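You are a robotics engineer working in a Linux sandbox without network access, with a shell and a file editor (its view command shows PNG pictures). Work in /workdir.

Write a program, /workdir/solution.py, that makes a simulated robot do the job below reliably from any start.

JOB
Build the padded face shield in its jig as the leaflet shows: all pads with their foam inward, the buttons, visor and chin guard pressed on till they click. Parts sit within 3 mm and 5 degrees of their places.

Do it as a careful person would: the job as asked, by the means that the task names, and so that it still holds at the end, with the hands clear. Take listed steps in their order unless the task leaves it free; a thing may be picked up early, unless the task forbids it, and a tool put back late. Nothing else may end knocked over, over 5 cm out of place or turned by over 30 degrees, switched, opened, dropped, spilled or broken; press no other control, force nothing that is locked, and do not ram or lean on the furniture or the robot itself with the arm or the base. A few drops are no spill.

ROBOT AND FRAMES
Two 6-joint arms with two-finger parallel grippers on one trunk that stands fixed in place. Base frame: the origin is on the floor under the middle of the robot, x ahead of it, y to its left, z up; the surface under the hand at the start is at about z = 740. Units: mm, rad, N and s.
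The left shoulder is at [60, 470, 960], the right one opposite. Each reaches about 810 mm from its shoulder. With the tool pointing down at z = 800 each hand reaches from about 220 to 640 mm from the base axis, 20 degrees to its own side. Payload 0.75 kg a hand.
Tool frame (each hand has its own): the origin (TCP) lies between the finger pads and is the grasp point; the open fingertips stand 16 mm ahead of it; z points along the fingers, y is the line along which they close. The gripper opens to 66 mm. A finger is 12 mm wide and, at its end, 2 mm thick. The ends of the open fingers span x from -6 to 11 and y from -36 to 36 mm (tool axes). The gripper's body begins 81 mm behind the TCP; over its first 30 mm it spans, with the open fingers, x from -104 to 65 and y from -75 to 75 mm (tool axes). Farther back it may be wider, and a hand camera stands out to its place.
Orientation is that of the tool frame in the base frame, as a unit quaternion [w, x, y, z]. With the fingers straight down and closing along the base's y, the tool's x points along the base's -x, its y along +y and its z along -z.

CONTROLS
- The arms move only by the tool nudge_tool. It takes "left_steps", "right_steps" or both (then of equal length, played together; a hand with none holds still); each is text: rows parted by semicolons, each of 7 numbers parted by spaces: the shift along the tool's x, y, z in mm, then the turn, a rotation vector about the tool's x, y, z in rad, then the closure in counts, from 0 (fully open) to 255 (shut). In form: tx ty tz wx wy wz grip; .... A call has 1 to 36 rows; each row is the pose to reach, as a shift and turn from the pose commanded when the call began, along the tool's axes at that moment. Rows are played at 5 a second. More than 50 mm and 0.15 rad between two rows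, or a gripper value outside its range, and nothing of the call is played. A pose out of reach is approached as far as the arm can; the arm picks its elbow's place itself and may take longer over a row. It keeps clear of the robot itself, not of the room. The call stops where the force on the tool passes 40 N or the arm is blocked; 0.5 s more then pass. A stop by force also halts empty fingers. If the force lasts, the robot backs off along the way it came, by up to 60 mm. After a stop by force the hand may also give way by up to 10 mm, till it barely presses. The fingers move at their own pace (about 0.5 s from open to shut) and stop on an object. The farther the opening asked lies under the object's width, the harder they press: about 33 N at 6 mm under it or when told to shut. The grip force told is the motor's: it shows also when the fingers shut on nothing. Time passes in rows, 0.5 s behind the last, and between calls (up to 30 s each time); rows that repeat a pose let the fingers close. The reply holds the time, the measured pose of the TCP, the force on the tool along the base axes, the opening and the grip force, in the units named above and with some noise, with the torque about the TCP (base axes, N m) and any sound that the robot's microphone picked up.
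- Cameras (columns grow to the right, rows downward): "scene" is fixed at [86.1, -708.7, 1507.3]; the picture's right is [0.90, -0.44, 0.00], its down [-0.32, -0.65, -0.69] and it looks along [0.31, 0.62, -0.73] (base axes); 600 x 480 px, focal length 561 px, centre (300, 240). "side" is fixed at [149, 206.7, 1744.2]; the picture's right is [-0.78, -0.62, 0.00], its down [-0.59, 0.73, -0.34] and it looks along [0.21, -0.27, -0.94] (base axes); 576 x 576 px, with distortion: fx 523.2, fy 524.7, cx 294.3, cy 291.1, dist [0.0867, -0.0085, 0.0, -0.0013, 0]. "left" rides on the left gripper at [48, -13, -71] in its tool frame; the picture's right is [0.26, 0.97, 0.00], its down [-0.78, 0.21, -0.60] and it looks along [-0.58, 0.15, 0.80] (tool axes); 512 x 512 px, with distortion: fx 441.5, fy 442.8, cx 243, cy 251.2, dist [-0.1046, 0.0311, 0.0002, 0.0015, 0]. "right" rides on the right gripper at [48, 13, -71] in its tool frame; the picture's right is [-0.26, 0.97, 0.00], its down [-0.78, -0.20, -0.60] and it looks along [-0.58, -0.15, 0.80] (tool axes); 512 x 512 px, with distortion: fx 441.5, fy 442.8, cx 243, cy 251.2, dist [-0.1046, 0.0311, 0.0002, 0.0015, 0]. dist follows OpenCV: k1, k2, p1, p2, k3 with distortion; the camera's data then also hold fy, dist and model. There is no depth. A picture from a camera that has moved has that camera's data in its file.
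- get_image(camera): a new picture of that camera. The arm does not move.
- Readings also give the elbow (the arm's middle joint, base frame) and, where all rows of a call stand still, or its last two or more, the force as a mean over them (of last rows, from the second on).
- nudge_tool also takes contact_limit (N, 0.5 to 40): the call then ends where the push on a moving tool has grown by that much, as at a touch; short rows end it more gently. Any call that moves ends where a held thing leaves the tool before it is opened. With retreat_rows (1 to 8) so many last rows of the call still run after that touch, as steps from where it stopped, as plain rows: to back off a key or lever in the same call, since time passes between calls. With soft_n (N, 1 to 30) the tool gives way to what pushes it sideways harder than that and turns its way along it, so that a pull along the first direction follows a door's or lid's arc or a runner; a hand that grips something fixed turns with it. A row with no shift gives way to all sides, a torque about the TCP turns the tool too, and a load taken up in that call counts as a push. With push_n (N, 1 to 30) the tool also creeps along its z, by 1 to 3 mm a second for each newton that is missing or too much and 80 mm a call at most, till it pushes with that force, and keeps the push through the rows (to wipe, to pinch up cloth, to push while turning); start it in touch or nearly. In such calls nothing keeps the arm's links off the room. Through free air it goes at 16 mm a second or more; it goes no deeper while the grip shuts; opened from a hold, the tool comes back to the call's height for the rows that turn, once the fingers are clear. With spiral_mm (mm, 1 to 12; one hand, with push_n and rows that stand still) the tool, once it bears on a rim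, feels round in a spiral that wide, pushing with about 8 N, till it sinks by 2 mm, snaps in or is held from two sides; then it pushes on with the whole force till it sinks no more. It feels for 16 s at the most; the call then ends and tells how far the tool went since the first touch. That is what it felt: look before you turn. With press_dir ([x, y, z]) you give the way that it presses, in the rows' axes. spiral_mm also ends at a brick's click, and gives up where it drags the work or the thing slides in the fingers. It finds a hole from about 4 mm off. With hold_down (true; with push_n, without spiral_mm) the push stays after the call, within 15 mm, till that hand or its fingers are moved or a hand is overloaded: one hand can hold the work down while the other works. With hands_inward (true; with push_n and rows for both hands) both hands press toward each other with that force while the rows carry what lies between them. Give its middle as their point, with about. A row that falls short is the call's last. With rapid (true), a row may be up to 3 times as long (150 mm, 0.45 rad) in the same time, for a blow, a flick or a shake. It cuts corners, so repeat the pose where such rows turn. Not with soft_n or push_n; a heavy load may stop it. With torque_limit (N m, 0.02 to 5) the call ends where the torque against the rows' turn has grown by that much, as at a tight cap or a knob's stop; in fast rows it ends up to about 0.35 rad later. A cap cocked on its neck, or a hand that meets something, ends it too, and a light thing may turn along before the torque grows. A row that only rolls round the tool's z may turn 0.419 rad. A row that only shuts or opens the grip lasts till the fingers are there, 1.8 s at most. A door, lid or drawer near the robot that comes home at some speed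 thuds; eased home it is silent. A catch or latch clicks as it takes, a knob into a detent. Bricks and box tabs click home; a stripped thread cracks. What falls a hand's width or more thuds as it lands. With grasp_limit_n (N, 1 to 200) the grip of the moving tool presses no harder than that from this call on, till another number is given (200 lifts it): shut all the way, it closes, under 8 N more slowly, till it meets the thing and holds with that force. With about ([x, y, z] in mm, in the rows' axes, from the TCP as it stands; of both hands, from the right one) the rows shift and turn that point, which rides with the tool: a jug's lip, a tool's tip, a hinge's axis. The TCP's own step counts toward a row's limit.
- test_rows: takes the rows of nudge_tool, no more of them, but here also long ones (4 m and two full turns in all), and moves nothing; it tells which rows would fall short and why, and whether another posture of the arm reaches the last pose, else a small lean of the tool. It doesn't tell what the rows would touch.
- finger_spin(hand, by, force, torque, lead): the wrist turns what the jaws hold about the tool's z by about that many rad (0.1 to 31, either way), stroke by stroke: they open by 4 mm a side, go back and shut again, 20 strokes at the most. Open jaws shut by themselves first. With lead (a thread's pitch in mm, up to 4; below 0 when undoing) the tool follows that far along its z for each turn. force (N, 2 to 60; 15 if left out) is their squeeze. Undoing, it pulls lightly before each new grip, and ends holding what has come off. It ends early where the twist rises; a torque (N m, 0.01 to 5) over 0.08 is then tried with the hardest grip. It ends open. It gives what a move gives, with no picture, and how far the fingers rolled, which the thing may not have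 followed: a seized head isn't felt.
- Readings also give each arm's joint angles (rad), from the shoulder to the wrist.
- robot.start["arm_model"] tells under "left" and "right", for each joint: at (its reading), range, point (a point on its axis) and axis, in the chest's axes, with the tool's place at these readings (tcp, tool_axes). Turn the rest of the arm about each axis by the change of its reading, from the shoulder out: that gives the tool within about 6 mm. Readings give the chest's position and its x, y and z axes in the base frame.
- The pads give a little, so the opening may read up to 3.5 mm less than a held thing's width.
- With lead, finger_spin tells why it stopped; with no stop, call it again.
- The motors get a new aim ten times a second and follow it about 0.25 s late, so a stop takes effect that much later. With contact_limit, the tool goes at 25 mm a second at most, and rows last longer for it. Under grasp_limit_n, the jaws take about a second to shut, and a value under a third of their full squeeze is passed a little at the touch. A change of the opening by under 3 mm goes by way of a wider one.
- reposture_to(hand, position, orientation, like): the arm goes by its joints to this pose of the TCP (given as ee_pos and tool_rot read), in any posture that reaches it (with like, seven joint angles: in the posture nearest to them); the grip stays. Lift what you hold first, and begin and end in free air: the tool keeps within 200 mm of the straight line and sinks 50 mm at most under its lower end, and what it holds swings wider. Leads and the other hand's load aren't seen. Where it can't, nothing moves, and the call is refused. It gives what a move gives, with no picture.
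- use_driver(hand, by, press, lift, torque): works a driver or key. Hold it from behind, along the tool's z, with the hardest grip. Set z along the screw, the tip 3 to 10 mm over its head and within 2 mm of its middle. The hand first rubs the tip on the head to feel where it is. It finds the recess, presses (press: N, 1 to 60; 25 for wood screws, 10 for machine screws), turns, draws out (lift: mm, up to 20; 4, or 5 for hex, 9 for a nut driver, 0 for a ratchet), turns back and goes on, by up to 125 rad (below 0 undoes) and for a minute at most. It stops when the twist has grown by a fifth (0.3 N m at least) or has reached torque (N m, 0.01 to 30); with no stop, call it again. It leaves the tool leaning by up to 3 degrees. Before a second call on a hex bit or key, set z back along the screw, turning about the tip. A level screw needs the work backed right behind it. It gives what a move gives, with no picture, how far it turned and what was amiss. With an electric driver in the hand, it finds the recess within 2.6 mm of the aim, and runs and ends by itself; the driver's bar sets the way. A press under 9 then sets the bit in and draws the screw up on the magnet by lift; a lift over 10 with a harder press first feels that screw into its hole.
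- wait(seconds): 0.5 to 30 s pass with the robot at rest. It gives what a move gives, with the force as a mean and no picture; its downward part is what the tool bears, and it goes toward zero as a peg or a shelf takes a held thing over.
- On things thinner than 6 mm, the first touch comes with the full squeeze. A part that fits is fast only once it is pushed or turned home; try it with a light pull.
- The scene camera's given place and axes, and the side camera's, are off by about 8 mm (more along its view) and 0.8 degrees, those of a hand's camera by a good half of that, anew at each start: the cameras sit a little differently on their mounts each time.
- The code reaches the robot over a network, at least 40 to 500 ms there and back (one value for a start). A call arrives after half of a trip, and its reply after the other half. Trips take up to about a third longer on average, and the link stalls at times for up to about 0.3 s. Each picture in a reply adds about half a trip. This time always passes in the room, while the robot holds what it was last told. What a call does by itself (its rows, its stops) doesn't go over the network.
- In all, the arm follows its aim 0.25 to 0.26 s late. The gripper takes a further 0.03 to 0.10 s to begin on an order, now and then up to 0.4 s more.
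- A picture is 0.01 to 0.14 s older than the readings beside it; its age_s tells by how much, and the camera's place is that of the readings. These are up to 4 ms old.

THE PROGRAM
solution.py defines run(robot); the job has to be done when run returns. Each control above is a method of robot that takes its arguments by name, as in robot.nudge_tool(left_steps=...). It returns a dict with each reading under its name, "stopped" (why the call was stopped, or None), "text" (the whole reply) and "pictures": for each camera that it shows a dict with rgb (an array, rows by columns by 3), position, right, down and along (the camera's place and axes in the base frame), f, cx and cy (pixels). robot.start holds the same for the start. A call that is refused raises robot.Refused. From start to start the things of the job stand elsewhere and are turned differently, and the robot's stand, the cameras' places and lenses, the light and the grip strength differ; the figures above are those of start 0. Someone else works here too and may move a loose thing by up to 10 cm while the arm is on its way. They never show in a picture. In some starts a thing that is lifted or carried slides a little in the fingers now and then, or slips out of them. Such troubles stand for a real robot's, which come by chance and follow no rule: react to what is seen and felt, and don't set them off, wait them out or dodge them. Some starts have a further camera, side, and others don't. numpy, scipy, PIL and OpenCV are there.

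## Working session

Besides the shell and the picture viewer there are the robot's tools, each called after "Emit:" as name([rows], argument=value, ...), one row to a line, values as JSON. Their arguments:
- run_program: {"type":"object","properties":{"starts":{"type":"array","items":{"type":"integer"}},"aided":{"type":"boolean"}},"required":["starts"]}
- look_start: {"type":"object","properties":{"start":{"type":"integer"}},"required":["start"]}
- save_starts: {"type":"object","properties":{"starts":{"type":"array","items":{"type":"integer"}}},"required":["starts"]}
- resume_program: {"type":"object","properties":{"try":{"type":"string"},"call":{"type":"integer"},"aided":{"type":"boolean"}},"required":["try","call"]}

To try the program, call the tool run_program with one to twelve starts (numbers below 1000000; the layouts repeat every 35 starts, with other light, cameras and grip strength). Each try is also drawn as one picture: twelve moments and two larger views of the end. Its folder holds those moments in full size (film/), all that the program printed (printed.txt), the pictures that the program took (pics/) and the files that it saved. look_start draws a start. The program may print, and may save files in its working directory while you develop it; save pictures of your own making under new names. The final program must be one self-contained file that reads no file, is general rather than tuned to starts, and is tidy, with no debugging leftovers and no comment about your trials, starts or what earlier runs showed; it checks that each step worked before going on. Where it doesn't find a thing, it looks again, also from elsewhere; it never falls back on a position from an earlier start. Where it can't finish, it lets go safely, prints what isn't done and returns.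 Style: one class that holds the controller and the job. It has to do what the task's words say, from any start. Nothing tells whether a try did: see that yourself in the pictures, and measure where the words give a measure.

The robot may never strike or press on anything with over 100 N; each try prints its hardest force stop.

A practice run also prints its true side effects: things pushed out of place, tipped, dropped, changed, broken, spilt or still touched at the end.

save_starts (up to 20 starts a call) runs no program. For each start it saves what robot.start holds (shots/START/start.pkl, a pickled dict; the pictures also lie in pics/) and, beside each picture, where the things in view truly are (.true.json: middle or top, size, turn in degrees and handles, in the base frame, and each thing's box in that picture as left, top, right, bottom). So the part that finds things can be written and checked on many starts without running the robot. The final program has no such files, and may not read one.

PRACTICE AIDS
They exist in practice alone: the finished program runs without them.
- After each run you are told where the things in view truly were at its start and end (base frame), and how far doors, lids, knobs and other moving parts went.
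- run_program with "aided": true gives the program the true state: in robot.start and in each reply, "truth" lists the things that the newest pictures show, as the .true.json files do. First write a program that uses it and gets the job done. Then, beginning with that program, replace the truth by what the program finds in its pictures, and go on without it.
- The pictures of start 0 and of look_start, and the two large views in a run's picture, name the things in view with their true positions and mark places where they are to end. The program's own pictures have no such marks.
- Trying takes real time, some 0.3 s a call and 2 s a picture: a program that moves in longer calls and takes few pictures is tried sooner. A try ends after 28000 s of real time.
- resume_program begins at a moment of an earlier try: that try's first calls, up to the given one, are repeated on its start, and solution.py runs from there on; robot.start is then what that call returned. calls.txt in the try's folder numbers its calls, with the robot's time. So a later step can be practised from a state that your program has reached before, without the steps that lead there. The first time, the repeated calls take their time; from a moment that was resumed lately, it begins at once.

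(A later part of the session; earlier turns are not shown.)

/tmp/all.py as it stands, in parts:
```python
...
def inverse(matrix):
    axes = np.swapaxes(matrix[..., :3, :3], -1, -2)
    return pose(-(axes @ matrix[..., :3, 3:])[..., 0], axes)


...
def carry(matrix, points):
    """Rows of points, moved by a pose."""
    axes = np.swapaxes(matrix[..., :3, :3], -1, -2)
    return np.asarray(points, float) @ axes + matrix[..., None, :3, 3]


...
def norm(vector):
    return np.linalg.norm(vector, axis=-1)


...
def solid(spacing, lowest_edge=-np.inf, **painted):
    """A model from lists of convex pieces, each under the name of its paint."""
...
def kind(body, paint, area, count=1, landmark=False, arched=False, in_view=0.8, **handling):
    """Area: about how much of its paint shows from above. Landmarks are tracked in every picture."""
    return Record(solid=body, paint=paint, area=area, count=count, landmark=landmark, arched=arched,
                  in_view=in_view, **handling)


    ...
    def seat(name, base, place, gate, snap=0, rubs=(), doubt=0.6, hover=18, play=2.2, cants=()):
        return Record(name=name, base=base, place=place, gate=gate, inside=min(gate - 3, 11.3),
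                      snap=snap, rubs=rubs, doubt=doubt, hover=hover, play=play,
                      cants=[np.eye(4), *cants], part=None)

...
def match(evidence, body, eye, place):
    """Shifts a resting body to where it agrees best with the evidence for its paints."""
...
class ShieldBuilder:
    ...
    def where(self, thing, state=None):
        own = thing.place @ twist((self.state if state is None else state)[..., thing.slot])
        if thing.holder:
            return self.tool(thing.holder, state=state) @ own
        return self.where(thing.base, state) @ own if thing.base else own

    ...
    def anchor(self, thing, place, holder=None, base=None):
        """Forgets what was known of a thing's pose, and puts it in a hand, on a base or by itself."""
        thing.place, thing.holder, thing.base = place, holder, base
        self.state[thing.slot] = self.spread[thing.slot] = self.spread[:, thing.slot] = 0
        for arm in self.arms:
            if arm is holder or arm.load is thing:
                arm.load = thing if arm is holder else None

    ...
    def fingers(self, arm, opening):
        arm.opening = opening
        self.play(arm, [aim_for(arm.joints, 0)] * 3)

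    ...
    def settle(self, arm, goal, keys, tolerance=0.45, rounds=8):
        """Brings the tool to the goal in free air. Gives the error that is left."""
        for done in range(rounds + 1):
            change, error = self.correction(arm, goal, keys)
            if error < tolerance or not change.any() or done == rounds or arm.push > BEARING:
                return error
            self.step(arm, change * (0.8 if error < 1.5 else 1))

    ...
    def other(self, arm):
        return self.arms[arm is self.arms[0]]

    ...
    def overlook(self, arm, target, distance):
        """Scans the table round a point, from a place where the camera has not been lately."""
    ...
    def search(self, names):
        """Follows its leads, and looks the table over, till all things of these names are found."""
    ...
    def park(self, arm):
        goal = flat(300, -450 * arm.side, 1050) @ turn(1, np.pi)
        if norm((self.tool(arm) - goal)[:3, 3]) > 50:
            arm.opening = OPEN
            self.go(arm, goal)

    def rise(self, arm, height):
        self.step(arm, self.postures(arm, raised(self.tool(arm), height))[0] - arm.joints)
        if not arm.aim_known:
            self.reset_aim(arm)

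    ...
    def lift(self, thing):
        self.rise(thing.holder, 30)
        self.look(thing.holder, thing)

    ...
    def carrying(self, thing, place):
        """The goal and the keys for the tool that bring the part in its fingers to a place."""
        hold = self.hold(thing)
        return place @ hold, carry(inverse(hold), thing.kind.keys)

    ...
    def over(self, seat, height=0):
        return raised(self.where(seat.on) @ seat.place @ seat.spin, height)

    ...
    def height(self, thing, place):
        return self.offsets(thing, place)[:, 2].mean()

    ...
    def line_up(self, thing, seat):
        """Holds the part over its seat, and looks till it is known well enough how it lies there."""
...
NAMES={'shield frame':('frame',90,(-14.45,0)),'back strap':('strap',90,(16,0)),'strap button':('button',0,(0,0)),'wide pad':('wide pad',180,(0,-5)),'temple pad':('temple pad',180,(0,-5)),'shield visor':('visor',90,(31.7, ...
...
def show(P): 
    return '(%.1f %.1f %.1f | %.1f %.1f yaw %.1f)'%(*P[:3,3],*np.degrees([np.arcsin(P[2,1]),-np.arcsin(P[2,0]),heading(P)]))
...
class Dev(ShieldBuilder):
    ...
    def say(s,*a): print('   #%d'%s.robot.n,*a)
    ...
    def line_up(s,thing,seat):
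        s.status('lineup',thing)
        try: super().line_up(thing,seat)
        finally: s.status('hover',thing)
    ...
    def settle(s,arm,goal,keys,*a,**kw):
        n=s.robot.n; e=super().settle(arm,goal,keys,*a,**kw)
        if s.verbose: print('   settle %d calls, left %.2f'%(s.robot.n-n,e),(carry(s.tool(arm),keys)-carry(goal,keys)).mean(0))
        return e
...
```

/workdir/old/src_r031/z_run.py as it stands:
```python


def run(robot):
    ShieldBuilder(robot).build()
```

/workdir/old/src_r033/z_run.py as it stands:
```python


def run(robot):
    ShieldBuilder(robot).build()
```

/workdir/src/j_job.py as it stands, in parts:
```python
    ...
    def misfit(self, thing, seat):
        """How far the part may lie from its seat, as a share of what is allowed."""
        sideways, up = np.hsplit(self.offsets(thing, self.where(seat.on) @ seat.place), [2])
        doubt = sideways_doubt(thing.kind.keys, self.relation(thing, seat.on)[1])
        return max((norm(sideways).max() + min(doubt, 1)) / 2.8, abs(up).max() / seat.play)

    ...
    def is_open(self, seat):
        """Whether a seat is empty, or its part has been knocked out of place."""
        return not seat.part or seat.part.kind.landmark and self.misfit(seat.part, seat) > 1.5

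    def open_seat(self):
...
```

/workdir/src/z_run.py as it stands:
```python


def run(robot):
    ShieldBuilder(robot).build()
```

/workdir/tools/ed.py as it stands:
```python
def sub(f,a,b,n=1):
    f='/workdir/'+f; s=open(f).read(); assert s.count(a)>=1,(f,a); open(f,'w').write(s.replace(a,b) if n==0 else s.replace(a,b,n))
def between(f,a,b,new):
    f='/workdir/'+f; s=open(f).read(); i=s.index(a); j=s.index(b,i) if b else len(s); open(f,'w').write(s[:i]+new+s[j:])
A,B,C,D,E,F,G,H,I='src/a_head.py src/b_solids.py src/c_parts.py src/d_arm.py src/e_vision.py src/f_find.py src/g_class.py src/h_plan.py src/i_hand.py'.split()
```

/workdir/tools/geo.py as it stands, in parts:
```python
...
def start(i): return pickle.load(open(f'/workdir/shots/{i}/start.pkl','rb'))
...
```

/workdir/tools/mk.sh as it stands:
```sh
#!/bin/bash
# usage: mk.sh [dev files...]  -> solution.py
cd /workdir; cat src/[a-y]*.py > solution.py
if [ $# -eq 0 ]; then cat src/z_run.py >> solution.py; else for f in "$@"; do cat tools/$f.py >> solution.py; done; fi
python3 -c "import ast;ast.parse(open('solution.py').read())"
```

```bash
cd /workdir && cat > /tmp/sl2.py <<'E'
import re,glob,sys
import numpy as np
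for d in sorted(glob.glob(sys.argv[1])):
    L=open(d+'/trace.txt').read().split('\n'); held=False; out=[]
    for l in L:
        m=re.search(r'#(\d+) ===== (\w+ ?\w*) (left|right)',l)
        if m: n,cur,hand=m.group(1),m.group(2),m.group(3)[0]; held=False
        if ' picked ' in l: held=True; tot=np.zeros(3); k=0; mx=0; gaps=[float(l.split()[-1])]
        if l.startswith(' pic'): first=True
        if held and (' gate ' in l or l.startswith('Setback') or 'DROP' in l):
            held=False
            if np.linalg.norm(tot)>3 and mx>8: out.append('#%s %s %s s%.0f gap %.1f..%.1f'%(n,cur,tot.round(1),mx,gaps[0],gaps[-1]))
        if held:
            if ' push ' in l: gaps.append(float(l.split()[-1]))
            m=re.match(r'     %s ok  share (\S+) n (\d+) surprise (\S+) \[(.*?)\]'%cur,l)
            if m and first: first=False; tot+=np.array(m.group(4).split(),float); mx=max(mx,float(m.group(3)))
            if re.match(r'     %s BAD'%cur,l) : first=False
            if 'refind' in l and cur in l and 'True' in l: out.append(l.strip()[:60])
    if out: print(d[5:],' | '.join(out))
E
python3 /tmp/sl2.py 'runs/03[1367]_start*' | cut -c1-330
```

```text
031_start10 #773 visor [-2.2  0.2  4.1] s29 gap 0.0..0.0
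031_start11 #560 visor [-5.2 -7.4 -0.2] s10 gap 0.0..0.0
031_start15 #84 strap [-0.5 -0.9 -3.3] s22 gap 2.3..2.3 | #400 refind wide pad right True (0.0 -0.2 -0.5 | -0.6 -0.4 y | #760 visor [-2.2  0.2  2.9] s26 gap 1.1..1.1
031_start20 #606 temple pad [-0.8  0.1  3.2] s14 gap 17.2..17.2 | #790 refind chin guard right True (-0.4 -9.4 -1.0 | 1.1 0.0 
031_start4 #499 temple pad [-1.4 -0.2  2.7] s9 gap 17.4..17.2 | #549 temple pad [ 3.5 -0.3  1. ] s18 gap 17.6..17.6
031_start5 #225 refind button right True (0.8 0.1 1.7 | 0.2 -0.1 yaw 0. | #475 visor [-7.1 -8.9 -5.6] s20 gap 0.1..0.1
033_start117 #136 refind button right True (-0.3 0.1 0.7 | -0.4 -3.9 yaw  | #549 visor [-2.2 -1.3  2.9] s32 gap 0.8..0.4
033_start119 #401 wide pad [ 3.8 -0.2  1.2] s11 gap 17.8..17.6 | #601 visor [1.3 4.2 4.6] s8 gap 0.5..0.5
033_start120 #597 refind visor right True (-1.7 1.3 3.3 | 0.1 0.5 yaw 0.7 | #577 visor [-1.2 -0.5 -3.4] s8 gap 0.9..0.9
033_start122 #593 visor [ 2.3 -1.2  2.1] s32 gap 0.7..0.7
033_start126 #247 refind wide pad right True (0.9 1.9 -0.3 | 0.2 1.6 yaw 
033_start128 #617 visor [-1.7  3.5  0.3] s21 gap 0.0..0.3 | #659 chin guard [-0.4 -1.  -3.3] s29 gap 6.8..6.5
033_start131 #569 refind visor left True (-1.2 -1.2 3.9 | -0.4 0.2 yaw -0
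036_start1 #349 refind button right True (-2.9 -0.1 2.2 | 1.1 20.6 yaw  | #828 wide pad [-2.   2.9 -1.1] s24 gap 17.2..17.2
036_start2 #202 button [0.1 0.1 3.1] s9 gap 15.9..15.9 | #1061 refind wide pad right True (-13.0 0.3 1.2 | 0.2 0.9 ya
036_start8 #59 frame [-0.4  1.3 -6.6] s16 gap 2.2..2.2 | #550 wide pad [3.4 0.4 0.9] s21 gap 17.2..17.2
037_start0 #449 refind frame right True (2.6 -7.3 7.7 | -0.9 -0.1 yaw - | #814 refind chin guard right True (-2.8 -7.2 -19.5 | -22.2 8
037_start6 #96 strap [-0.3 -2.  -5.8] s24 gap 2.4..2.1 | #148 refind strap left True (-1.8 5.6 14.1 | -1.4 -0.3 yaw - | #200 refind frame left True (-3.5 -2.9 2.9 | -1.3 1.6 yaw -2 | #256 refind frame right True (2.0 0.8 -9.2 | -0.3 -1.3 yaw - | #241 frame [-2.4 -0.9  2.1] s16 gap 2.4..2.4 | #703 visor [-4.4 -2.2 -0.2] s18 gap 0
037_start9 #98 strap [ 0.5 -1.  -5.1] s18 gap 2.6..2.6 | #672 refind chin guard right True (-1.9 -4.4 -15.9 | -14.6 7
```

```bash
cd /workdir && python3 - <<'E'
exec(open('/workdir/tools/ed.py').read())
J='src/j_job.py'
sub(J,'''        """Whether a seat is empty, or its part has been knocked out of place."""
        return not seat.part or seat.part.kind.landmark and self.misfit(seat.part, seat) > 1.5
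''','''        """Whether a seat is empty, or the frame or strap in it has been knocked up out of it."""
        return not seat.part or (seat.part.kind.landmark and self.height(
            seat.part, self.where(seat.on) @ seat.place) > seat.play)
''')
E
cat > tools/fall.py <<'E'
class Fall(Dev):
    """lets parts fall over their seats and leaves them there, to see how they land"""
    KINDS=('button','wide pad','temple pad','chin guard')
    def __init__(s,robot):
        super().__init__(robot); s.rng=np.random.default_rng(int(abs(robot.start['left_ee_pos'][0])*10))
    def put(s,thing,seat):
        if thing.name not in s.KINDS: return super().put(thing,seat)
        arm=thing.holder; s.lift(thing); s.line_up(thing,seat)
        if s.rng.random()<0.6: s.settle(arm,*s.carrying(thing,s.over(seat,seat.gate+s.rng.uniform(2,9))),0.8,2)
        P=s.where(thing); rel=inverse(s.over(seat))@P
        s.fingers(arm,arm.gap+5); s.anchor(thing,seat.place,base=seat.on); s.rise(arm,50)
        T=s.robot.get_image(camera=s.other(arm).name).get('truth',[]); s.np+=1; s.pics.append(None)
        s.park(s.other(arm)); n0=s.np
        for k in range(2): s.overlook(arm,P[:2,3],280)
        T+=s.robot.last.get('truth',[])
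        T=[t for t in T if t['name'] in NAMES and NAMES[t['name']][0]==thing.name]
        t=min(T,key=lambda t:norm(np.array(t['centre'][:2])-P[:2,3]),default=None)
        s.say('DROP',thing.name,'from',show(rel),'pics',n0+1,s.np,t and ((np.array(t['centre'])-carry(s.where(seat.on)@seat.place,thing.solid.hull.corners).mean(0)).round(),t['centre'][2],'tilt',t['tilt']))
        return True
Dev0=Dev; Dev=Fall
E
tools/mk.sh dev fall x11
```

```text
(no output)
```

Emit:
run_program(starts=[0,6,9,11], aided=true)

```text
start 0: the program ran to its end; ended at 854 s after 478 calls; force stops 0; side effects: none; picture: runs/038_start0/film.png
truly, at the start (base frame, mm): shield frame middle [347.0, 224.0, 753.0], turned 171.0 degrees; back strap middle [558.0, 225.0, 747.0], turned 48.0 degrees; wide pad middle [600.0, -379.0, 749.0], turned -42.0 degrees; wide pad middle [440.0, -192.0, 749.0], turned -50.0 degrees; wide pad middle [526.0, -223.0, 749.0], turned 158.0 degrees; wide pad middle [310.0, -257.0, 749.0], turned 95.0 degrees; temple pad middle [581.0, -224.0, 749.0], turned 86.0 degrees; temple pad middle [270.0, -197.0, 749.0], turned -156.0 degrees; strap button middle [286.0, -359.0, 746.0], turned 140.0 degrees; strap button middle [291.0, -102.0, 746.0], turned -160.0 degrees; shield visor middle [431.0, -449.0, 820.0], turned 166.0 degrees; chin guard middle [377.0, -275.0, 747.0], turned 90.0 degrees
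truly, at the end (base frame, mm): shield frame middle [475.0, -20.0, 761.0], turned -90.0 degrees; back strap middle [377.0, -20.0, 763.0], turned -90.0 degrees; wide pad middle [377.0, -23.0, 757.0], turned 91.0 degrees; wide pad middle [515.0, -20.0, 757.0], turned -90.0 degrees; wide pad middle [497.0, -58.0, 757.0], turned -135.0 degrees; wide pad middle [501.0, 17.0, 757.0], turned -45.0 degrees; temple pad middle [466.0, 34.0, 757.0], turned 0.0 degrees; temple pad middle [465.0, -80.0, 757.0], turned -180.0 degrees; strap button middle [392.0, -92.0, 776.0], turned 29.0 degrees; strap button middle [393.0, 51.0, 776.0], turned 135.0 degrees; shield visor middle [530.0, -21.0, 831.0], turned -90.0 degrees; chin guard middle [549.0, -20.0, 912.0], turned -90.0 degrees; clip packet middle [410.0, -580.0, 751.0], turned -95.0 degrees; ear saver bundle middle [320.0, -630.0, 750.0], turned -86.0 degrees; elastic roll middle [410.0, -680.0, 750.0], turned -90.0 degrees; pad packet middle [510.0, -640.0, 751.0], turned -95.0 degrees
calls 478 pics 135 cpu 188 setbacks 2 stuck 0 The face shield is built.

start 6: the program ran to its end; ended at 1135 s after 543 calls; force stops 0; side effects: none; picture: runs/038_start6/film.png
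truly, at the start (base frame, mm): shield frame middle [401.0, 216.0, 753.0], turned -3.0 degrees; back strap middle [568.0, 140.0, 747.0], turned -90.0 degrees; wide pad middle [455.0, -219.0, 749.0], turned -29.0 degrees; wide pad middle [397.0, -270.0, 749.0], turned -173.0 degrees; wide pad middle [464.0, -349.0, 749.0], turned 159.0 degrees; wide pad middle [315.0, -268.0, 749.0], turned 19.0 degrees; temple pad middle [304.0, -14.0, 749.0], turned 71.0 degrees; temple pad middle [557.0, -222.0, 749.0], turned 13.0 degrees; strap button middle [296.0, -143.0, 746.0], turned 62.0 degrees; strap button middle [391.0, 78.0, 746.0], turned 117.0 degrees; shield visor middle [631.0, -350.0, 820.0], turned -155.0 degrees; chin guard middle [508.0, -491.0, 747.0], turned -149.0 degrees; leaflet middle [769.0, -38.0, 873.0], turned -84.0 degrees
truly, at the end (base frame, mm): shield frame middle [475.0, -70.0, 761.0], turned -90.0 degrees; back strap middle [376.0, -71.0, 763.0], turned -90.0 degrees; wide pad middle [511.0, -118.0, 759.0], turned -135.0 degrees; wide pad middle [501.0, -33.0, 757.0], turned -45.0 degrees; wide pad middle [359.0, -71.0, 763.0], turned 90.0 degrees; wide pad middle [516.0, -71.0, 757.0], turned -89.0 degrees; temple pad middle [461.0, -125.0, 757.0], turned 174.0 degrees; temple pad middle [461.0, -16.0, 757.0], turned -6.0 degrees; strap button middle [393.0, -143.0, 776.0], turned 106.0 degrees; strap button middle [392.0, 1.0, 776.0], turned 95.0 degrees; shield visor middle [529.0, -70.0, 831.0], turned -90.0 degrees; chin guard middle [549.0, -70.0, 912.0], turned -90.0 degrees; clip packet middle [410.0, -630.0, 751.0], turned -95.0 degrees; ear saver bundle middle [320.0, -680.0, 750.0], turned -86.0 degrees; elastic roll middle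 [410.0, -730.0, 750.0], turned -90.0 degrees; pad packet middle [510.0, -690.0, 751.0], turned -95.0 degrees
calls 543 pics 162 cpu 259 setbacks 2 stuck 0 The face shield is built.

start 9: the program ran to its end; ended at 840 s after 480 calls; force stops 0; side effects: none; picture: runs/038_start9/film.png
truly, at the start (base frame, mm): shield frame middle [354.0, 267.0, 753.0], turned -93.0 degrees; back strap middle [570.0, 265.0, 747.0], turned 138.0 degrees; wide pad middle [363.0, -397.0, 749.0], turned -30.0 degrees; wide pad middle [378.0, -328.0, 749.0], turned -68.0 degrees; wide pad middle [312.0, -166.0, 749.0], turned 17.0 degrees; wide pad middle [392.0, -199.0, 749.0], turned -94.0 degrees; temple pad middle [296.0, -434.0, 749.0], turned -52.0 degrees; temple pad middle [559.0, -175.0, 749.0], turned 2.0 degrees; strap button middle [294.0, -36.0, 746.0], turned 108.0 degrees; strap button middle [309.0, -91.0, 746.0], turned -99.0 degrees; shield visor middle [540.0, -447.0, 820.0], turned 61.0 degrees; chin guard middle [444.0, -236.0, 747.0], turned -83.0 degrees; clip packet middle [410.0, -580.0, 751.0], turned -95.0 degrees; ear saver bundle middle [320.0, -630.0, 750.0], turned -86.0 degrees; pad packet middle [510.0, -640.0, 751.0], turned -95.0 degrees; elastic roll middle [410.0, -680.0, 750.0], turned -90.0 degrees
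truly, at the end (base frame, mm): shield frame middle [476.0, -19.0, 761.0], turned -89.0 degrees; back strap middle [377.0, -20.0, 763.0], turned -89.0 degrees; wide pad middle [503.0, -62.0, 757.0], turned -130.0 degrees; wide pad middle [533.0, -17.0, 759.0], turned -89.0 degrees; wide pad middle [511.0, 30.0, 759.0], turned -44.0 degrees; wide pad middle [366.0, -20.0, 757.0], turned 90.0 degrees; temple pad middle [467.0, -86.0, 759.0], turned -179.0 degrees; temple pad middle [461.0, 33.0, 757.0], turned -3.0 degrees; strap button middle [392.0, 52.0, 776.0], turned 93.0 degrees; strap button middle [395.0, -92.0, 776.0], turned -44.0 degrees; shield visor middle [530.0, -17.0, 831.0], turned -89.0 degrees; chin guard middle [550.0, -17.0, 912.0], turned -89.0 degrees; clip packet middle [410.0, -580.0, 751.0], turned -95.0 degrees; ear saver bundle middle [320.0, -630.0, 750.0], turned -86.0 degrees; elastic roll middle [410.0, -680.0, 750.0], turned -90.0 degrees; pad packet middle [510.0, -640.0, 751.0], turned -95.0 degrees
calls 480 pics 143 cpu 224 setbacks 0 stuck 0 The face shield is built.

start 11: the program ran to its end; ended at 1057 s after 600 calls; force stops 1, the hardest at 40 N; side effects: none; picture: runs/038_start11/film.png
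truly, at the start (base frame, mm): shield frame middle [323.0, 331.0, 753.0], turned -52.0 degrees; back strap middle [586.0, 392.0, 747.0], turned -3.0 degrees; wide pad middle [529.0, -119.0, 749.0], turned -144.0 degrees; wide pad middle [539.0, -199.0, 749.0], turned 86.0 degrees; wide pad middle [259.0, -83.0, 749.0], turned 140.0 degrees; wide pad middle [439.0, -351.0, 749.0], turned -131.0 degrees; temple pad middle [307.0, -428.0, 749.0], turned 62.0 degrees; temple pad middle [384.0, -418.0, 749.0], turned -25.0 degrees; strap button middle [284.0, 94.0, 746.0], turned 48.0 degrees; strap button middle [552.0, 214.0, 746.0], turned 150.0 degrees; shield visor middle [654.0, -298.0, 820.0], turned 99.0 degrees; chin guard middle [407.0, -234.0, 747.0], turned 57.0 degrees
truly, at the end (base frame, mm): shield frame middle [469.0, 31.0, 771.0], turned -88.0 degrees; back strap middle [370.0, 29.0, 777.0], turned -88.0 degrees; wide pad middle [501.0, -12.0, 757.0], turned -141.0 degrees; wide pad middle [380.0, 33.0, 757.0], turned 78.0 degrees; wide pad middle [515.0, 28.0, 757.0], turned -90.0 degrees; wide pad middle [503.0, 65.0, 757.0], turned -42.0 degrees; temple pad middle [464.0, -27.0, 757.0], turned -174.0 degrees; temple pad middle [466.0, 84.0, 757.0], turned 0.0 degrees; strap button middle [390.0, -41.0, 796.0], turned -21.0 degrees; strap button middle [384.0, 102.0, 784.0], turned -81.0 degrees; shield visor middle [527.0, 39.0, 837.0], turned -88.0 degrees; chin guard middle [550.0, 46.0, 915.0], turned -88.0 degrees; clip packet middle [410.0, -530.0, 751.0], turned -95.0 degrees; ear saver bundle middle [320.0, -580.0, 750.0], turned -86.0 degrees; elastic roll middle [410.0, -630.0, 750.0], turned -90.0 degrees; pad packet middle [510.0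, -590.0, 751.0], turned -95.0 degrees
calls 600 pics 161 cpu 268 setbacks 9 stuck 0 Not done: fit the frame.
```

```bash
cd /workdir && cp -r src old/src_r038 && tools/mk.sh dev x11 && wc -l solution.py src/* && cat tools/mk.sh && grep -h DROP runs/038_start*/trace.txt | head -60
```

```text
  1951 solution.py
   100 src/a_head.py
   122 src/b_solids.py
   168 src/c_parts.py
   137 src/d_arm.py
   170 src/e_vision.py
   145 src/f_find.py
   446 src/g_class.py
   125 src/h_plan.py
   100 src/h_survey.py
   183 src/i_hand.py
   126 src/j_job.py
     4 src/z_run.py
  3777 total
#!/bin/bash
# usage: mk.sh [dev files...]  -> solution.py
cd /workdir; cat src/[a-y]*.py > solution.py
if [ $# -eq 0 ]; then cat src/z_run.py >> solution.py; else for f in "$@"; do cat tools/$f.py >> solution.py; done; fi
python3 -c "import ast;ast.parse(open('solution.py').read())"
   #170 DROP button from (0.1 -0.2 11.4 | 0.1 0.4 yaw -0.1) pics 40 41 (array([-4.,  0., -0.]), 776.0, 'tilt', 0)
   #203 DROP button from (-0.2 0.5 13.7 | -0.2 0.3 yaw 0.2) pics 50 51 (array([-4., -1.,  0.]), 776.0, 'tilt', 0)
   #229 DROP wide pad from (0.6 3.4 24.0 | 0.7 1.1 yaw 0.0) pics 60 61 (array([-21.,   0.,  -4.]), 757.0, 'tilt', 90)
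   #262 DROP wide pad from (0.1 0.0 14.7 | -0.3 -0.4 yaw 0.7) pics 70 71 (array([-16., -10.,  -4.]), 757.0, 'tilt', 90)
   #291 DROP wide pad from (-1.7 1.6 25.7 | -0.3 0.6 yaw 0.1) pics 80 81 (array([-20.,  10.,  -4.]), 757.0, 'tilt', 90)
   #321 DROP wide pad from (-2.0 -1.8 31.2 | 0.3 0.0 yaw 0.4) pics 90 91 (array([12., -2., -7.]), 757.0, 'tilt', 90)
   #356 DROP temple pad from (-1.0 -1.3 14.0 | 0.7 1.4 yaw 0.2) pics 100 101 (array([ -3., -13.,  -4.]), 757.0, 'tilt', 90)
   #384 DROP temple pad from (-0.3 -1.7 26.5 | -1.0 1.0 yaw 0.2) pics 110 111 (array([-5.,  7., -4.]), 757.0, 'tilt', 90)
   #474 DROP chin guard from (-0.9 -0.4 15.1 | -0.6 0.6 yaw 0.1) pics 133 134 (array([-3., -0.,  1.]), 912.0, 'tilt', 0)
   #159 DROP button from (0.5 -0.3 10.2 | -0.7 0.2 yaw 0.1) pics 41 42 (array([-3.,  5., -0.]), 776.0, 'tilt', 0)
   #192 DROP button from (-1.1 -0.4 21.9 | -0.4 0.3 yaw -0.2) pics 51 52 (array([-1.,  5., -0.]), 776.0, 'tilt', 0)
   #229 DROP wide pad from (-0.6 -0.1 18.3 | 0.1 -0.2 yaw -0.0) pics 62 63 (array([-16.,   7.,  -4.]), 757.0, 'tilt', 90)
   #262 DROP wide pad from (-0.2 2.5 22.6 | 1.3 -0.4 yaw -0.8) pics 72 73 (array([-13.,  -4.,  -4.]), 757.0, 'tilt', 90)
   #291 DROP wide pad from (-1.4 -0.8 19.3 | -0.9 -0.2 yaw -0.2) pics 82 83 (array([-11.,  15.,  -4.]), 757.0, 'tilt', 90)
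   #319 DROP wide pad from (-0.4 -2.2 25.1 | -0.2 -0.3 yaw 0.0) pics 92 93 (array([17.,  7., -7.]), 757.0, 'tilt', 90)
   #386 DROP temple pad from (0.3 0.1 13.9 | 0.6 -0.9 yaw -0.1) pics 107 108 (array([-3., -7., -4.]), 757.0, 'tilt', 90)
   #418 DROP temple pad from (0.0 0.1 11.7 | 0.3 -0.0 yaw 0.2) pics 117 118 (array([-2., 17., -5.]), 757.0, 'tilt', 90)
   #563 DROP chin guard from (-1.0 -0.8 12.4 | 0.4 0.7 yaw -0.4) pics 151 152 (array([-1.,  8., -1.]), 915.0, 'tilt', 6)
   #237 DROP button from (0.4 0.1 9.8 | -0.0 0.8 yaw -0.1) pics 70 71 (array([-6., -1.,  0.]), 776.0, 'tilt', 0)
   #270 DROP button from (-0.2 -0.1 13.2 | -0.3 -0.6 yaw 0.0) pics 80 81 (array([-6., -1., -0.]), 776.0, 'tilt', 0)
   #301 DROP wide pad from (0.2 0.1 16.8 | -0.3 -1.2 yaw -0.1) pics 90 91 (array([-21.,  -2.,  -4.]), 757.0, 'tilt', 90)
   #332 DROP wide pad from (-0.6 0.2 11.1 | -0.6 0.3 yaw -0.3) pics 100 101 (array([-17., -11.,  -4.]), 757.0, 'tilt', 90)
   #363 DROP wide pad from (-0.6 -0.3 9.7 | -0.7 0.0 yaw 0.1) pics 110 111 (array([-6., -1., -2.]), 759.0, 'tilt', 3)
   #395 DROP wide pad from (1.0 -0.6 16.9 | 0.3 0.4 yaw 0.1) pics 120 121 (array([-7., -1., -2.]), 763.0, 'tilt', 3)
   #426 DROP temple pad from (1.0 1.2 27.7 | 0.2 -1.6 yaw -0.2) pics 130 131 (array([ -9., -13.,  -4.]), 757.0, 'tilt', 90)
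   #458 DROP temple pad from (-1.4 -1.2 24.4 | -0.6 0.8 yaw -0.3) pics 140 141 (array([-9., 11., -4.]), 757.0, 'tilt', 90)
   #539 DROP chin guard from (0.5 -0.7 16.0 | -0.6 -0.4 yaw 0.2) pics 160 161 (array([-6., -0.,  1.]), 912.0, 'tilt', 0)
   #172 DROP button from (1.2 -0.2 22.4 | 0.1 2.1 yaw 0.1) pics 50 51 (array([ 2.,  8., -0.]), 776.0, 'tilt', 0)
   #203 DROP button from (0.2 1.1 22.7 | 0.4 -0.8 yaw -0.2) pics 61 62 (array([ 3.,  7., -0.]), 776.0, 'tilt', 0)
   #235 DROP wide pad from (0.0 0.1 20.7 | 0.0 -0.0 yaw -0.1) pics 71 72 (array([ 2., 11., -2.]), 759.0, 'tilt', 3)
   #267 DROP wide pad from (0.7 0.1 17.2 | -0.8 0.1 yaw 0.3) pics 81 82 (array([ 1., 11., -2.]), 759.0, 'tilt', 3)
   #298 DROP wide pad from (-2.0 3.2 28.8 | -0.7 0.4 yaw 0.2) pics 91 92 (array([-7., 16., -4.]), 757.0, 'tilt', 90)
   #333 DROP wide pad from (0.2 -0.3 14.6 | -0.5 -1.0 yaw -0.1) pics 101 102 (array([ 9.,  8., -6.]), 757.0, 'tilt', 90)
   #361 DROP temple pad from (3.2 2.3 25.0 | 0.4 -0.7 yaw 0.8) pics 111 112 (array([-2., -4., -4.]), 757.0, 'tilt', 90)
   #396 DROP temple pad from (-0.5 0.0 11.7 | -0.4 -0.4 yaw -0.1) pics 121 122 (array([ 4.,  9., -2.]), 759.0, 'tilt', 3)
   #475 DROP chin guard from (0.0 3.1 25.0 | 0.2 0.5 yaw 0.3) pics 141 142 (array([ 3., 11.,  1.]), 912.0, 'tilt', 0)
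```

```bash
cd /workdir && cat src/i_hand.py src/j_job.py
```

```text
    # ------------------------------------------------------------ taking and putting

    def go(self, arm, goal):
        require(self.travel(arm, goal), f"the {arm.name} arm has no free way")

    def park(self, arm):
        goal = flat(300, -450 * arm.side, 1050) @ turn(1, np.pi)
        if norm((self.tool(arm) - goal)[:3, 3]) > 50:
            arm.opening = OPEN
            self.go(arm, goal)

    def rise(self, arm, height):
        self.step(arm, self.postures(arm, raised(self.tool(arm), height))[0] - arm.joints)
        if not arm.aim_known:
            self.reset_aim(arm)

    def pick(self, thing, plan):
        arm, taken = plan.arm, plan.taken
        self.park(self.other(arm))
        opening = arm.opening = self.roomiest(arm, self.postures(arm, self.where(thing) @ taken)[0],
                                              plan.opening + WIDER)
        self.go(arm, raised(self.where(thing) @ taken, 40))
        for heights in ((), (20, 10, 4, 0), (0,)):
            for height in heights:
                self.settle(arm, raised(self.where(thing) @ taken, height), FINGERTIPS[None, :3, 3],
                            tolerance=1.0, rounds=3 if height > 5 else 2)
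                require(arm.push < BEARING, f"the fingers have landed on the {thing.name}")
            self.loosen(thing, planar(1, 0.02) / (1 + 2 * len(heights)))
            require(self.look(arm, thing) != [False] or not self.has_gone(arm, thing),
                    f"the {thing.name} is not where it was")
            off = untwist(inverse(taken) @ inverse(self.where(thing)) @ self.tool(arm))
            if abs(off[:3]).max() < 2.5:
                break
        self.fingers(arm, SHUT)
        arm.least_gap = plan.width / 2 - 1
        if not arm.least_gap < arm.gap < plan.width + 2:
            self.fingers(arm, opening)
            raise RuntimeError(f"the fingers have missed the {thing.name}")
        self.anchor(thing, inverse(plan.held @ twist(off * (1, 0, 1, 0, 1, 0))), holder=arm)
        self.loosen(thing, (0.7, 0.7, 0.7, 0.02, 0.04, 0.02), plan.held @ FINGERTIPS)

    def lift(self, thing):
        self.rise(thing.holder, 30)
        self.look(thing.holder, thing)

    def hold(self, thing):
        """The tool's pose in the frame of the part that it holds."""
        return inverse(self.where(thing)) @ self.tool(thing.holder)

    def carrying(self, thing, place):
        """The goal and the keys for the tool that bring the part in its fingers to a place."""
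        hold = self.hold(thing)
        return place @ hold, carry(inverse(hold), thing.kind.keys)

    def bring(self, thing, place):
        goal = self.carrying(thing, place)[0]
        require(np.isfinite(self.postures(thing.holder, goal)[1]), f"the {thing.name} is held amiss")
        self.go(thing.holder, goal)
        self.loosen(thing, JOLT, self.hold(thing) @ FINGERTIPS)

    def over(self, seat, height=0):
        return raised(self.where(seat.on) @ seat.place @ seat.spin, height)

    def offsets(self, thing, place):
        """How far the part's keys lie from where they would with the part at this place."""
        return carry(self.where(thing), thing.kind.keys) - carry(place, thing.kind.keys)

    def height(self, thing, place):
        return self.offsets(thing, place)[:, 2].mean()

    def lower(self, thing, place, floor, most):
        """Lowers the part to this height over a place. Where it sticks, it pushes harder and harder.

        Ends at a snap, or where the most force does not help.
        """
        arm, push, snaps = thing.holder, 0, self.snaps
        while push <= most and self.snaps == snaps and (before := self.height(thing, place)) > floor:
            goal = raised(place, max(before - 3.5, floor - 1.5))
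            self.step(arm, self.correction(arm, *self.carrying(thing, goal))[0], push)
            sunk = before - self.height(thing, place)
            push = 0 if sunk > 2.5 else push + 3 * (sunk < 1)

    def see_load(self, arm, thing, *others):
        """Looks at a held part, and searches the picture for it if it has slid in the fingers."""
        seen = self.look(arm, *others, thing)
        if seen[-1] is False:
            seen[-1] = self.refind(arm, thing, SLIDE, self.hold(thing) @ FINGERTIPS)
        return all(seen)

    def let_go(self, thing, base=None):
        arm = thing.holder
        self.step(arm, np.zeros(6), 1.5)
        place = self.where(thing)
        self.anchor(thing, inverse(self.where(base)) @ place if base
                    else flat(*place[:2, 3], TABLE, heading(place)), base=base)
        self.loosen(thing, (1, 1, 2, 0.02, 0.02, 0.02) if base else planar(2, 0.04))
        self.fingers(arm, self.roomiest(arm, arm.joints, arm.gap + RELEASES))
        self.rise(arm, 35)

    def set_down(self, thing, place):
        arm = thing.holder
        self.bring(thing, raised(place, 35))
        self.see_load(arm, thing)
        self.settle(arm, *self.carrying(thing, raised(place, 12)), 1.0, 3)
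        self.lower(thing, place, -3, 3)
        self.let_go(thing)

    def line_up(self, thing, seat):
        """Holds the part over its seat, and looks till it is known well enough how it lies there."""
        arm, hover = thing.holder, seat.gate + seat.hover
        watcher = self.other(arm)
        self.bring(thing, self.over(seat, hover))
        self.loosen(seat.on, planar(0.5, 0.005) / 2)
        sure = self.see_load(arm, thing, seat.on)
        for views in range(5):
            if abs(self.offsets(thing, self.over(seat, hover))).max() > 6:
                self.bring(thing, self.over(seat, hover))
            watched = self.watch(watcher, thing, seat.on) and self.see_load(watcher, thing, seat.on)
            sure = sure or watched
            doubt = sideways_doubt(thing.kind.keys, self.relation(thing, seat.on)[1])
            if (watched and doubt < seat.doubt * (1 + views / 4)
                    and abs(self.offsets(thing, self.over(seat, hover))).max() < 10):
                return
        require(sure and doubt < 3 * seat.doubt, f"the {thing.name} cannot be lined up")

    def jostle(self, base):
        """Allows for the play of a fitted part that has been pushed on, and of those under it."""
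        while base.base:
            self.loosen(base, planar(0.6, 0.006))
            base = base.base

    def is_in(self, thing, seat):
        """Whether the part has passed the gate of its seat."""
        offsets = self.offsets(thing, self.over(seat))
        return abs(offsets[:, :2]).max() < 6 and -8 < offsets[:, 2].mean() < seat.inside

    def enter(self, thing, seat):
        """Takes the part through the gate. Where it sticks, it looks again, then tries beside."""
        arm, snaps = thing.holder, self.snaps
        for attempt, aside in enumerate(ASIDE):
            if attempt in (0, 1, 5):
                self.line_up(thing, seat)
            for above in (9, 3.5):
                if self.height(thing, self.over(seat)) > seat.gate + above - 3:
                    self.settle(arm, *self.carrying(thing, self.over(seat, seat.gate + above) @ aside),
                                0.8, 3)
            self.look(arm, seat.on, thing)
            self.look(self.other(arm), seat.on, thing)
            self.settle(arm, *self.carrying(thing, self.over(seat, seat.gate + 2) @ aside), rounds=5)
            self.lower(thing, self.over(seat) @ aside, seat.inside - 1, 3)
            if self.snaps == snaps and self.height(thing, self.over(seat)) < seat.gate - 3:
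                self.lower(thing, self.over(seat), seat.inside - 1, 3)
            if self.snaps > snaps or self.is_in(thing, seat):
                return
            self.jostle(seat.on)
            self.rise(arm, max(4, seat.gate + 2 - self.height(thing, self.over(seat))))
        raise RuntimeError(f"the {thing.name} does not go in")

    def press(self, thing, seat):
        """Pushes a part that has passed the gate all the way home."""
        self.lower(thing, self.over(seat), -4 if seat.snap else -1, seat.snap or 3)
        for along in seat.rubs:
            height = self.height(thing, self.over(seat))
            if abs(along) <= seat.rubs[0] or height > 1.2:
                goal = self.over(seat, height - 2) @ shift(along, 0, 0)
                self.step(thing.holder, self.correction(thing.holder, *self.carrying(thing, goal))[0], 3)

    def put(self, thing, seat):
        """Fits the held part and lets go of it. Tells whether it snapped on."""
        arm, snaps = thing.holder, self.snaps
        try:
            if not self.is_in(thing, seat):
                self.lift(thing)
                self.enter(thing, seat)
            if self.snaps == snaps:
                self.press(thing, seat)
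        except RuntimeError:
            if self.snaps == snaps and (self.has_dropped(arm) or not self.is_in(thing, seat)):
                raise
        self.let_go(thing, seat.on)
        self.jostle(seat.on)
        return self.snaps > snaps

    # ------------------------------------------------------------ the job

    def misfit(self, thing, seat):
        """How far the part may lie from its seat, as a share of what is allowed."""
        sideways, up = np.hsplit(self.offsets(thing, self.where(seat.on) @ seat.place), [2])
        doubt = sideways_doubt(thing.kind.keys, self.relation(thing, seat.on)[1])
        return max((norm(sideways).max() + min(doubt, 1)) / 2.8, abs(up).max() / seat.play)

    def verify(self, arm, thing, seat):
        """Looks at a part that this hand has just let go of. Tells whether it lies in its seat."""
        seen = 0
        for view, watcher in enumerate((arm, self.other(arm), arm, arm, self.other(arm))):
            if view < 2 or self.watch(watcher, thing, seat.on):
                seen += bool(self.look(watcher, seat.on, thing)[1]
                             or self.refind(watcher, thing, (3, 3, 3, 0.1, 0.1, 0.1)))
            if seen > 1 and self.misfit(thing, seat) < 0.6 + view / 10:
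                return True
        if not (seen or thing.fitted):
            self.forget(thing)
        return False

    def choose(self, seat):
        """The part that is to go into this seat, freshly seen."""
        self.search([seat.name, "visor"] + ["chin guard"] * (seat.name == "visor"))
        loose = [seat.part] if seat.part else [t for t in self.named(seat.name) if not t.fitted]
        require(loose, f"no {seat.name} is found")
        thing = min(loose, key=lambda thing: (
            not thing.base, len(loose) > 1 and self.plan(thing, self.where(thing), self.over(seat)).cost))
        self.overlook(self.nearer_arm(self.middle(thing)), self.middle(thing), 300)
        require(thing in self.things and self.named("visor"), "things are not where they were")
        return thing

    def shift_aside(self, thing, place):
        plan = self.plan(thing, self.where(thing), place)
        self.pick(thing, plan)
        self.lift(thing)
        thing.stopovers += 1
        self.set_down(thing, place @ plan.spin)

    def fill(self, seat):
        """Fits a part into this seat, or brings the job a stage nearer to that."""
        seat.on, seat.spin = self.named(seat.base)[0], np.eye(4)
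        thing = self.choose(seat)
        seat.spin = self.best_cant(thing, seat)
        if move := self.clearing(thing, seat):
            return self.shift_aside(*move)
        plan = self.plan(thing, self.where(thing), self.over(seat))
        if plan.cost > AWKWARD and thing.stopovers < MOST_STOPOVERS:
            cost, place = self.stopover(thing, self.over(seat))
            if cost < plan.cost:
                return self.shift_aside(thing, place)
        require(np.isfinite(plan.cost), f"the {seat.name} cannot be reached")
        seat.spin = seat.spin @ plan.spin
        self.pick(thing, plan)
        if self.put(thing, seat):
            self.look(self.other(plan.arm), seat.on, thing)
        else:
            require(self.verify(plan.arm, thing, seat) and not seat.snap, f"the {seat.name} is not home")
        seat.part, thing.fitted, self.setbacks = thing, True, 0

    def lay_aside(self, thing):
        """Sets a held part down on the nearest free place that the hand can reach."""
        arm, places = thing.holder, self.free_places(thing)[0]
        joints, costs = self.postures(arm, raised(places @ self.hold(thing), APPROACH[:, 0]))
        costs = costs.max(0) + 0.01 * norm((places - self.where(thing))[:, :3, 3])
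        some = np.argsort(costs)[:200]
        rooms = self.room(arm, joints[0, some], arm.gap + RELEASES[1], self.obstacles(arm, arms=False))
        some = some[np.isfinite(costs[some]) & (np.min(rooms, 0) > 10)]
        if len(some):
            return self.set_down(thing, places[some[0]])
        here = self.where(thing)
        self.lower(thing, raised(here, TABLE - here[2, 3]), -3, 3)
        self.let_go(thing)

    def recover(self):
        """Takes both hands up and empties them. They take turns at going first."""
        for arm in self.arms[::(-1) ** self.setbacks]:
            if self.has_dropped(arm):
                self.forget(arm.load)
            level = self.tool(arm)[2, 3]
            self.rise(arm, np.clip((TABLE + 70 if self.named("visor") else TABLE + 220) - level, 20, 220))
        for arm in self.arms:
            if arm.load:
                self.park(self.other(arm))
                self.lay_aside(arm.load)

    def is_open(self, seat):
        """Whether a seat is empty, or the frame or strap in it has been knocked up out of it."""
        return not seat.part or (seat.part.kind.landmark and self.height(
            seat.part, self.where(seat.on) @ seat.place) > seat.play)

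    def open_seat(self):
        return next(filter(self.is_open, self.seats), None)

    def retire(self):
        """Empties the hands and takes them clear of the work."""
        self.recover()
        for arm in self.arms:
            self.park(arm)

    def attempt(self, action):
        """Tells whether the action has worked."""
        try:
            action()
        except (RuntimeError, self.robot.Refused) as trouble:
            print(f"Setback: {trouble}.")
            self.setbacks += 1
            return False
        return True

    def advance(self):
        if self.setbacks:
            self.recover()
        if not self.surveyed:
            self.survey()
        self.fill(self.open_seat())

    def build(self):
        for _ in range(MOST_ATTEMPTS):
            if self.open_seat() and self.setbacks < MOST_SETBACKS:
                self.attempt(self.advance)
        clear = any(self.attempt(self.retire) for _ in range(4))
        undone = [f"fit the {seat.name}" for seat in self.seats if self.is_open(seat)]
        undone += ["take the hands clear"] * (not clear)
        print(f"Not done: {', '.join(undone)}." if undone else "The face shield is built.")
```

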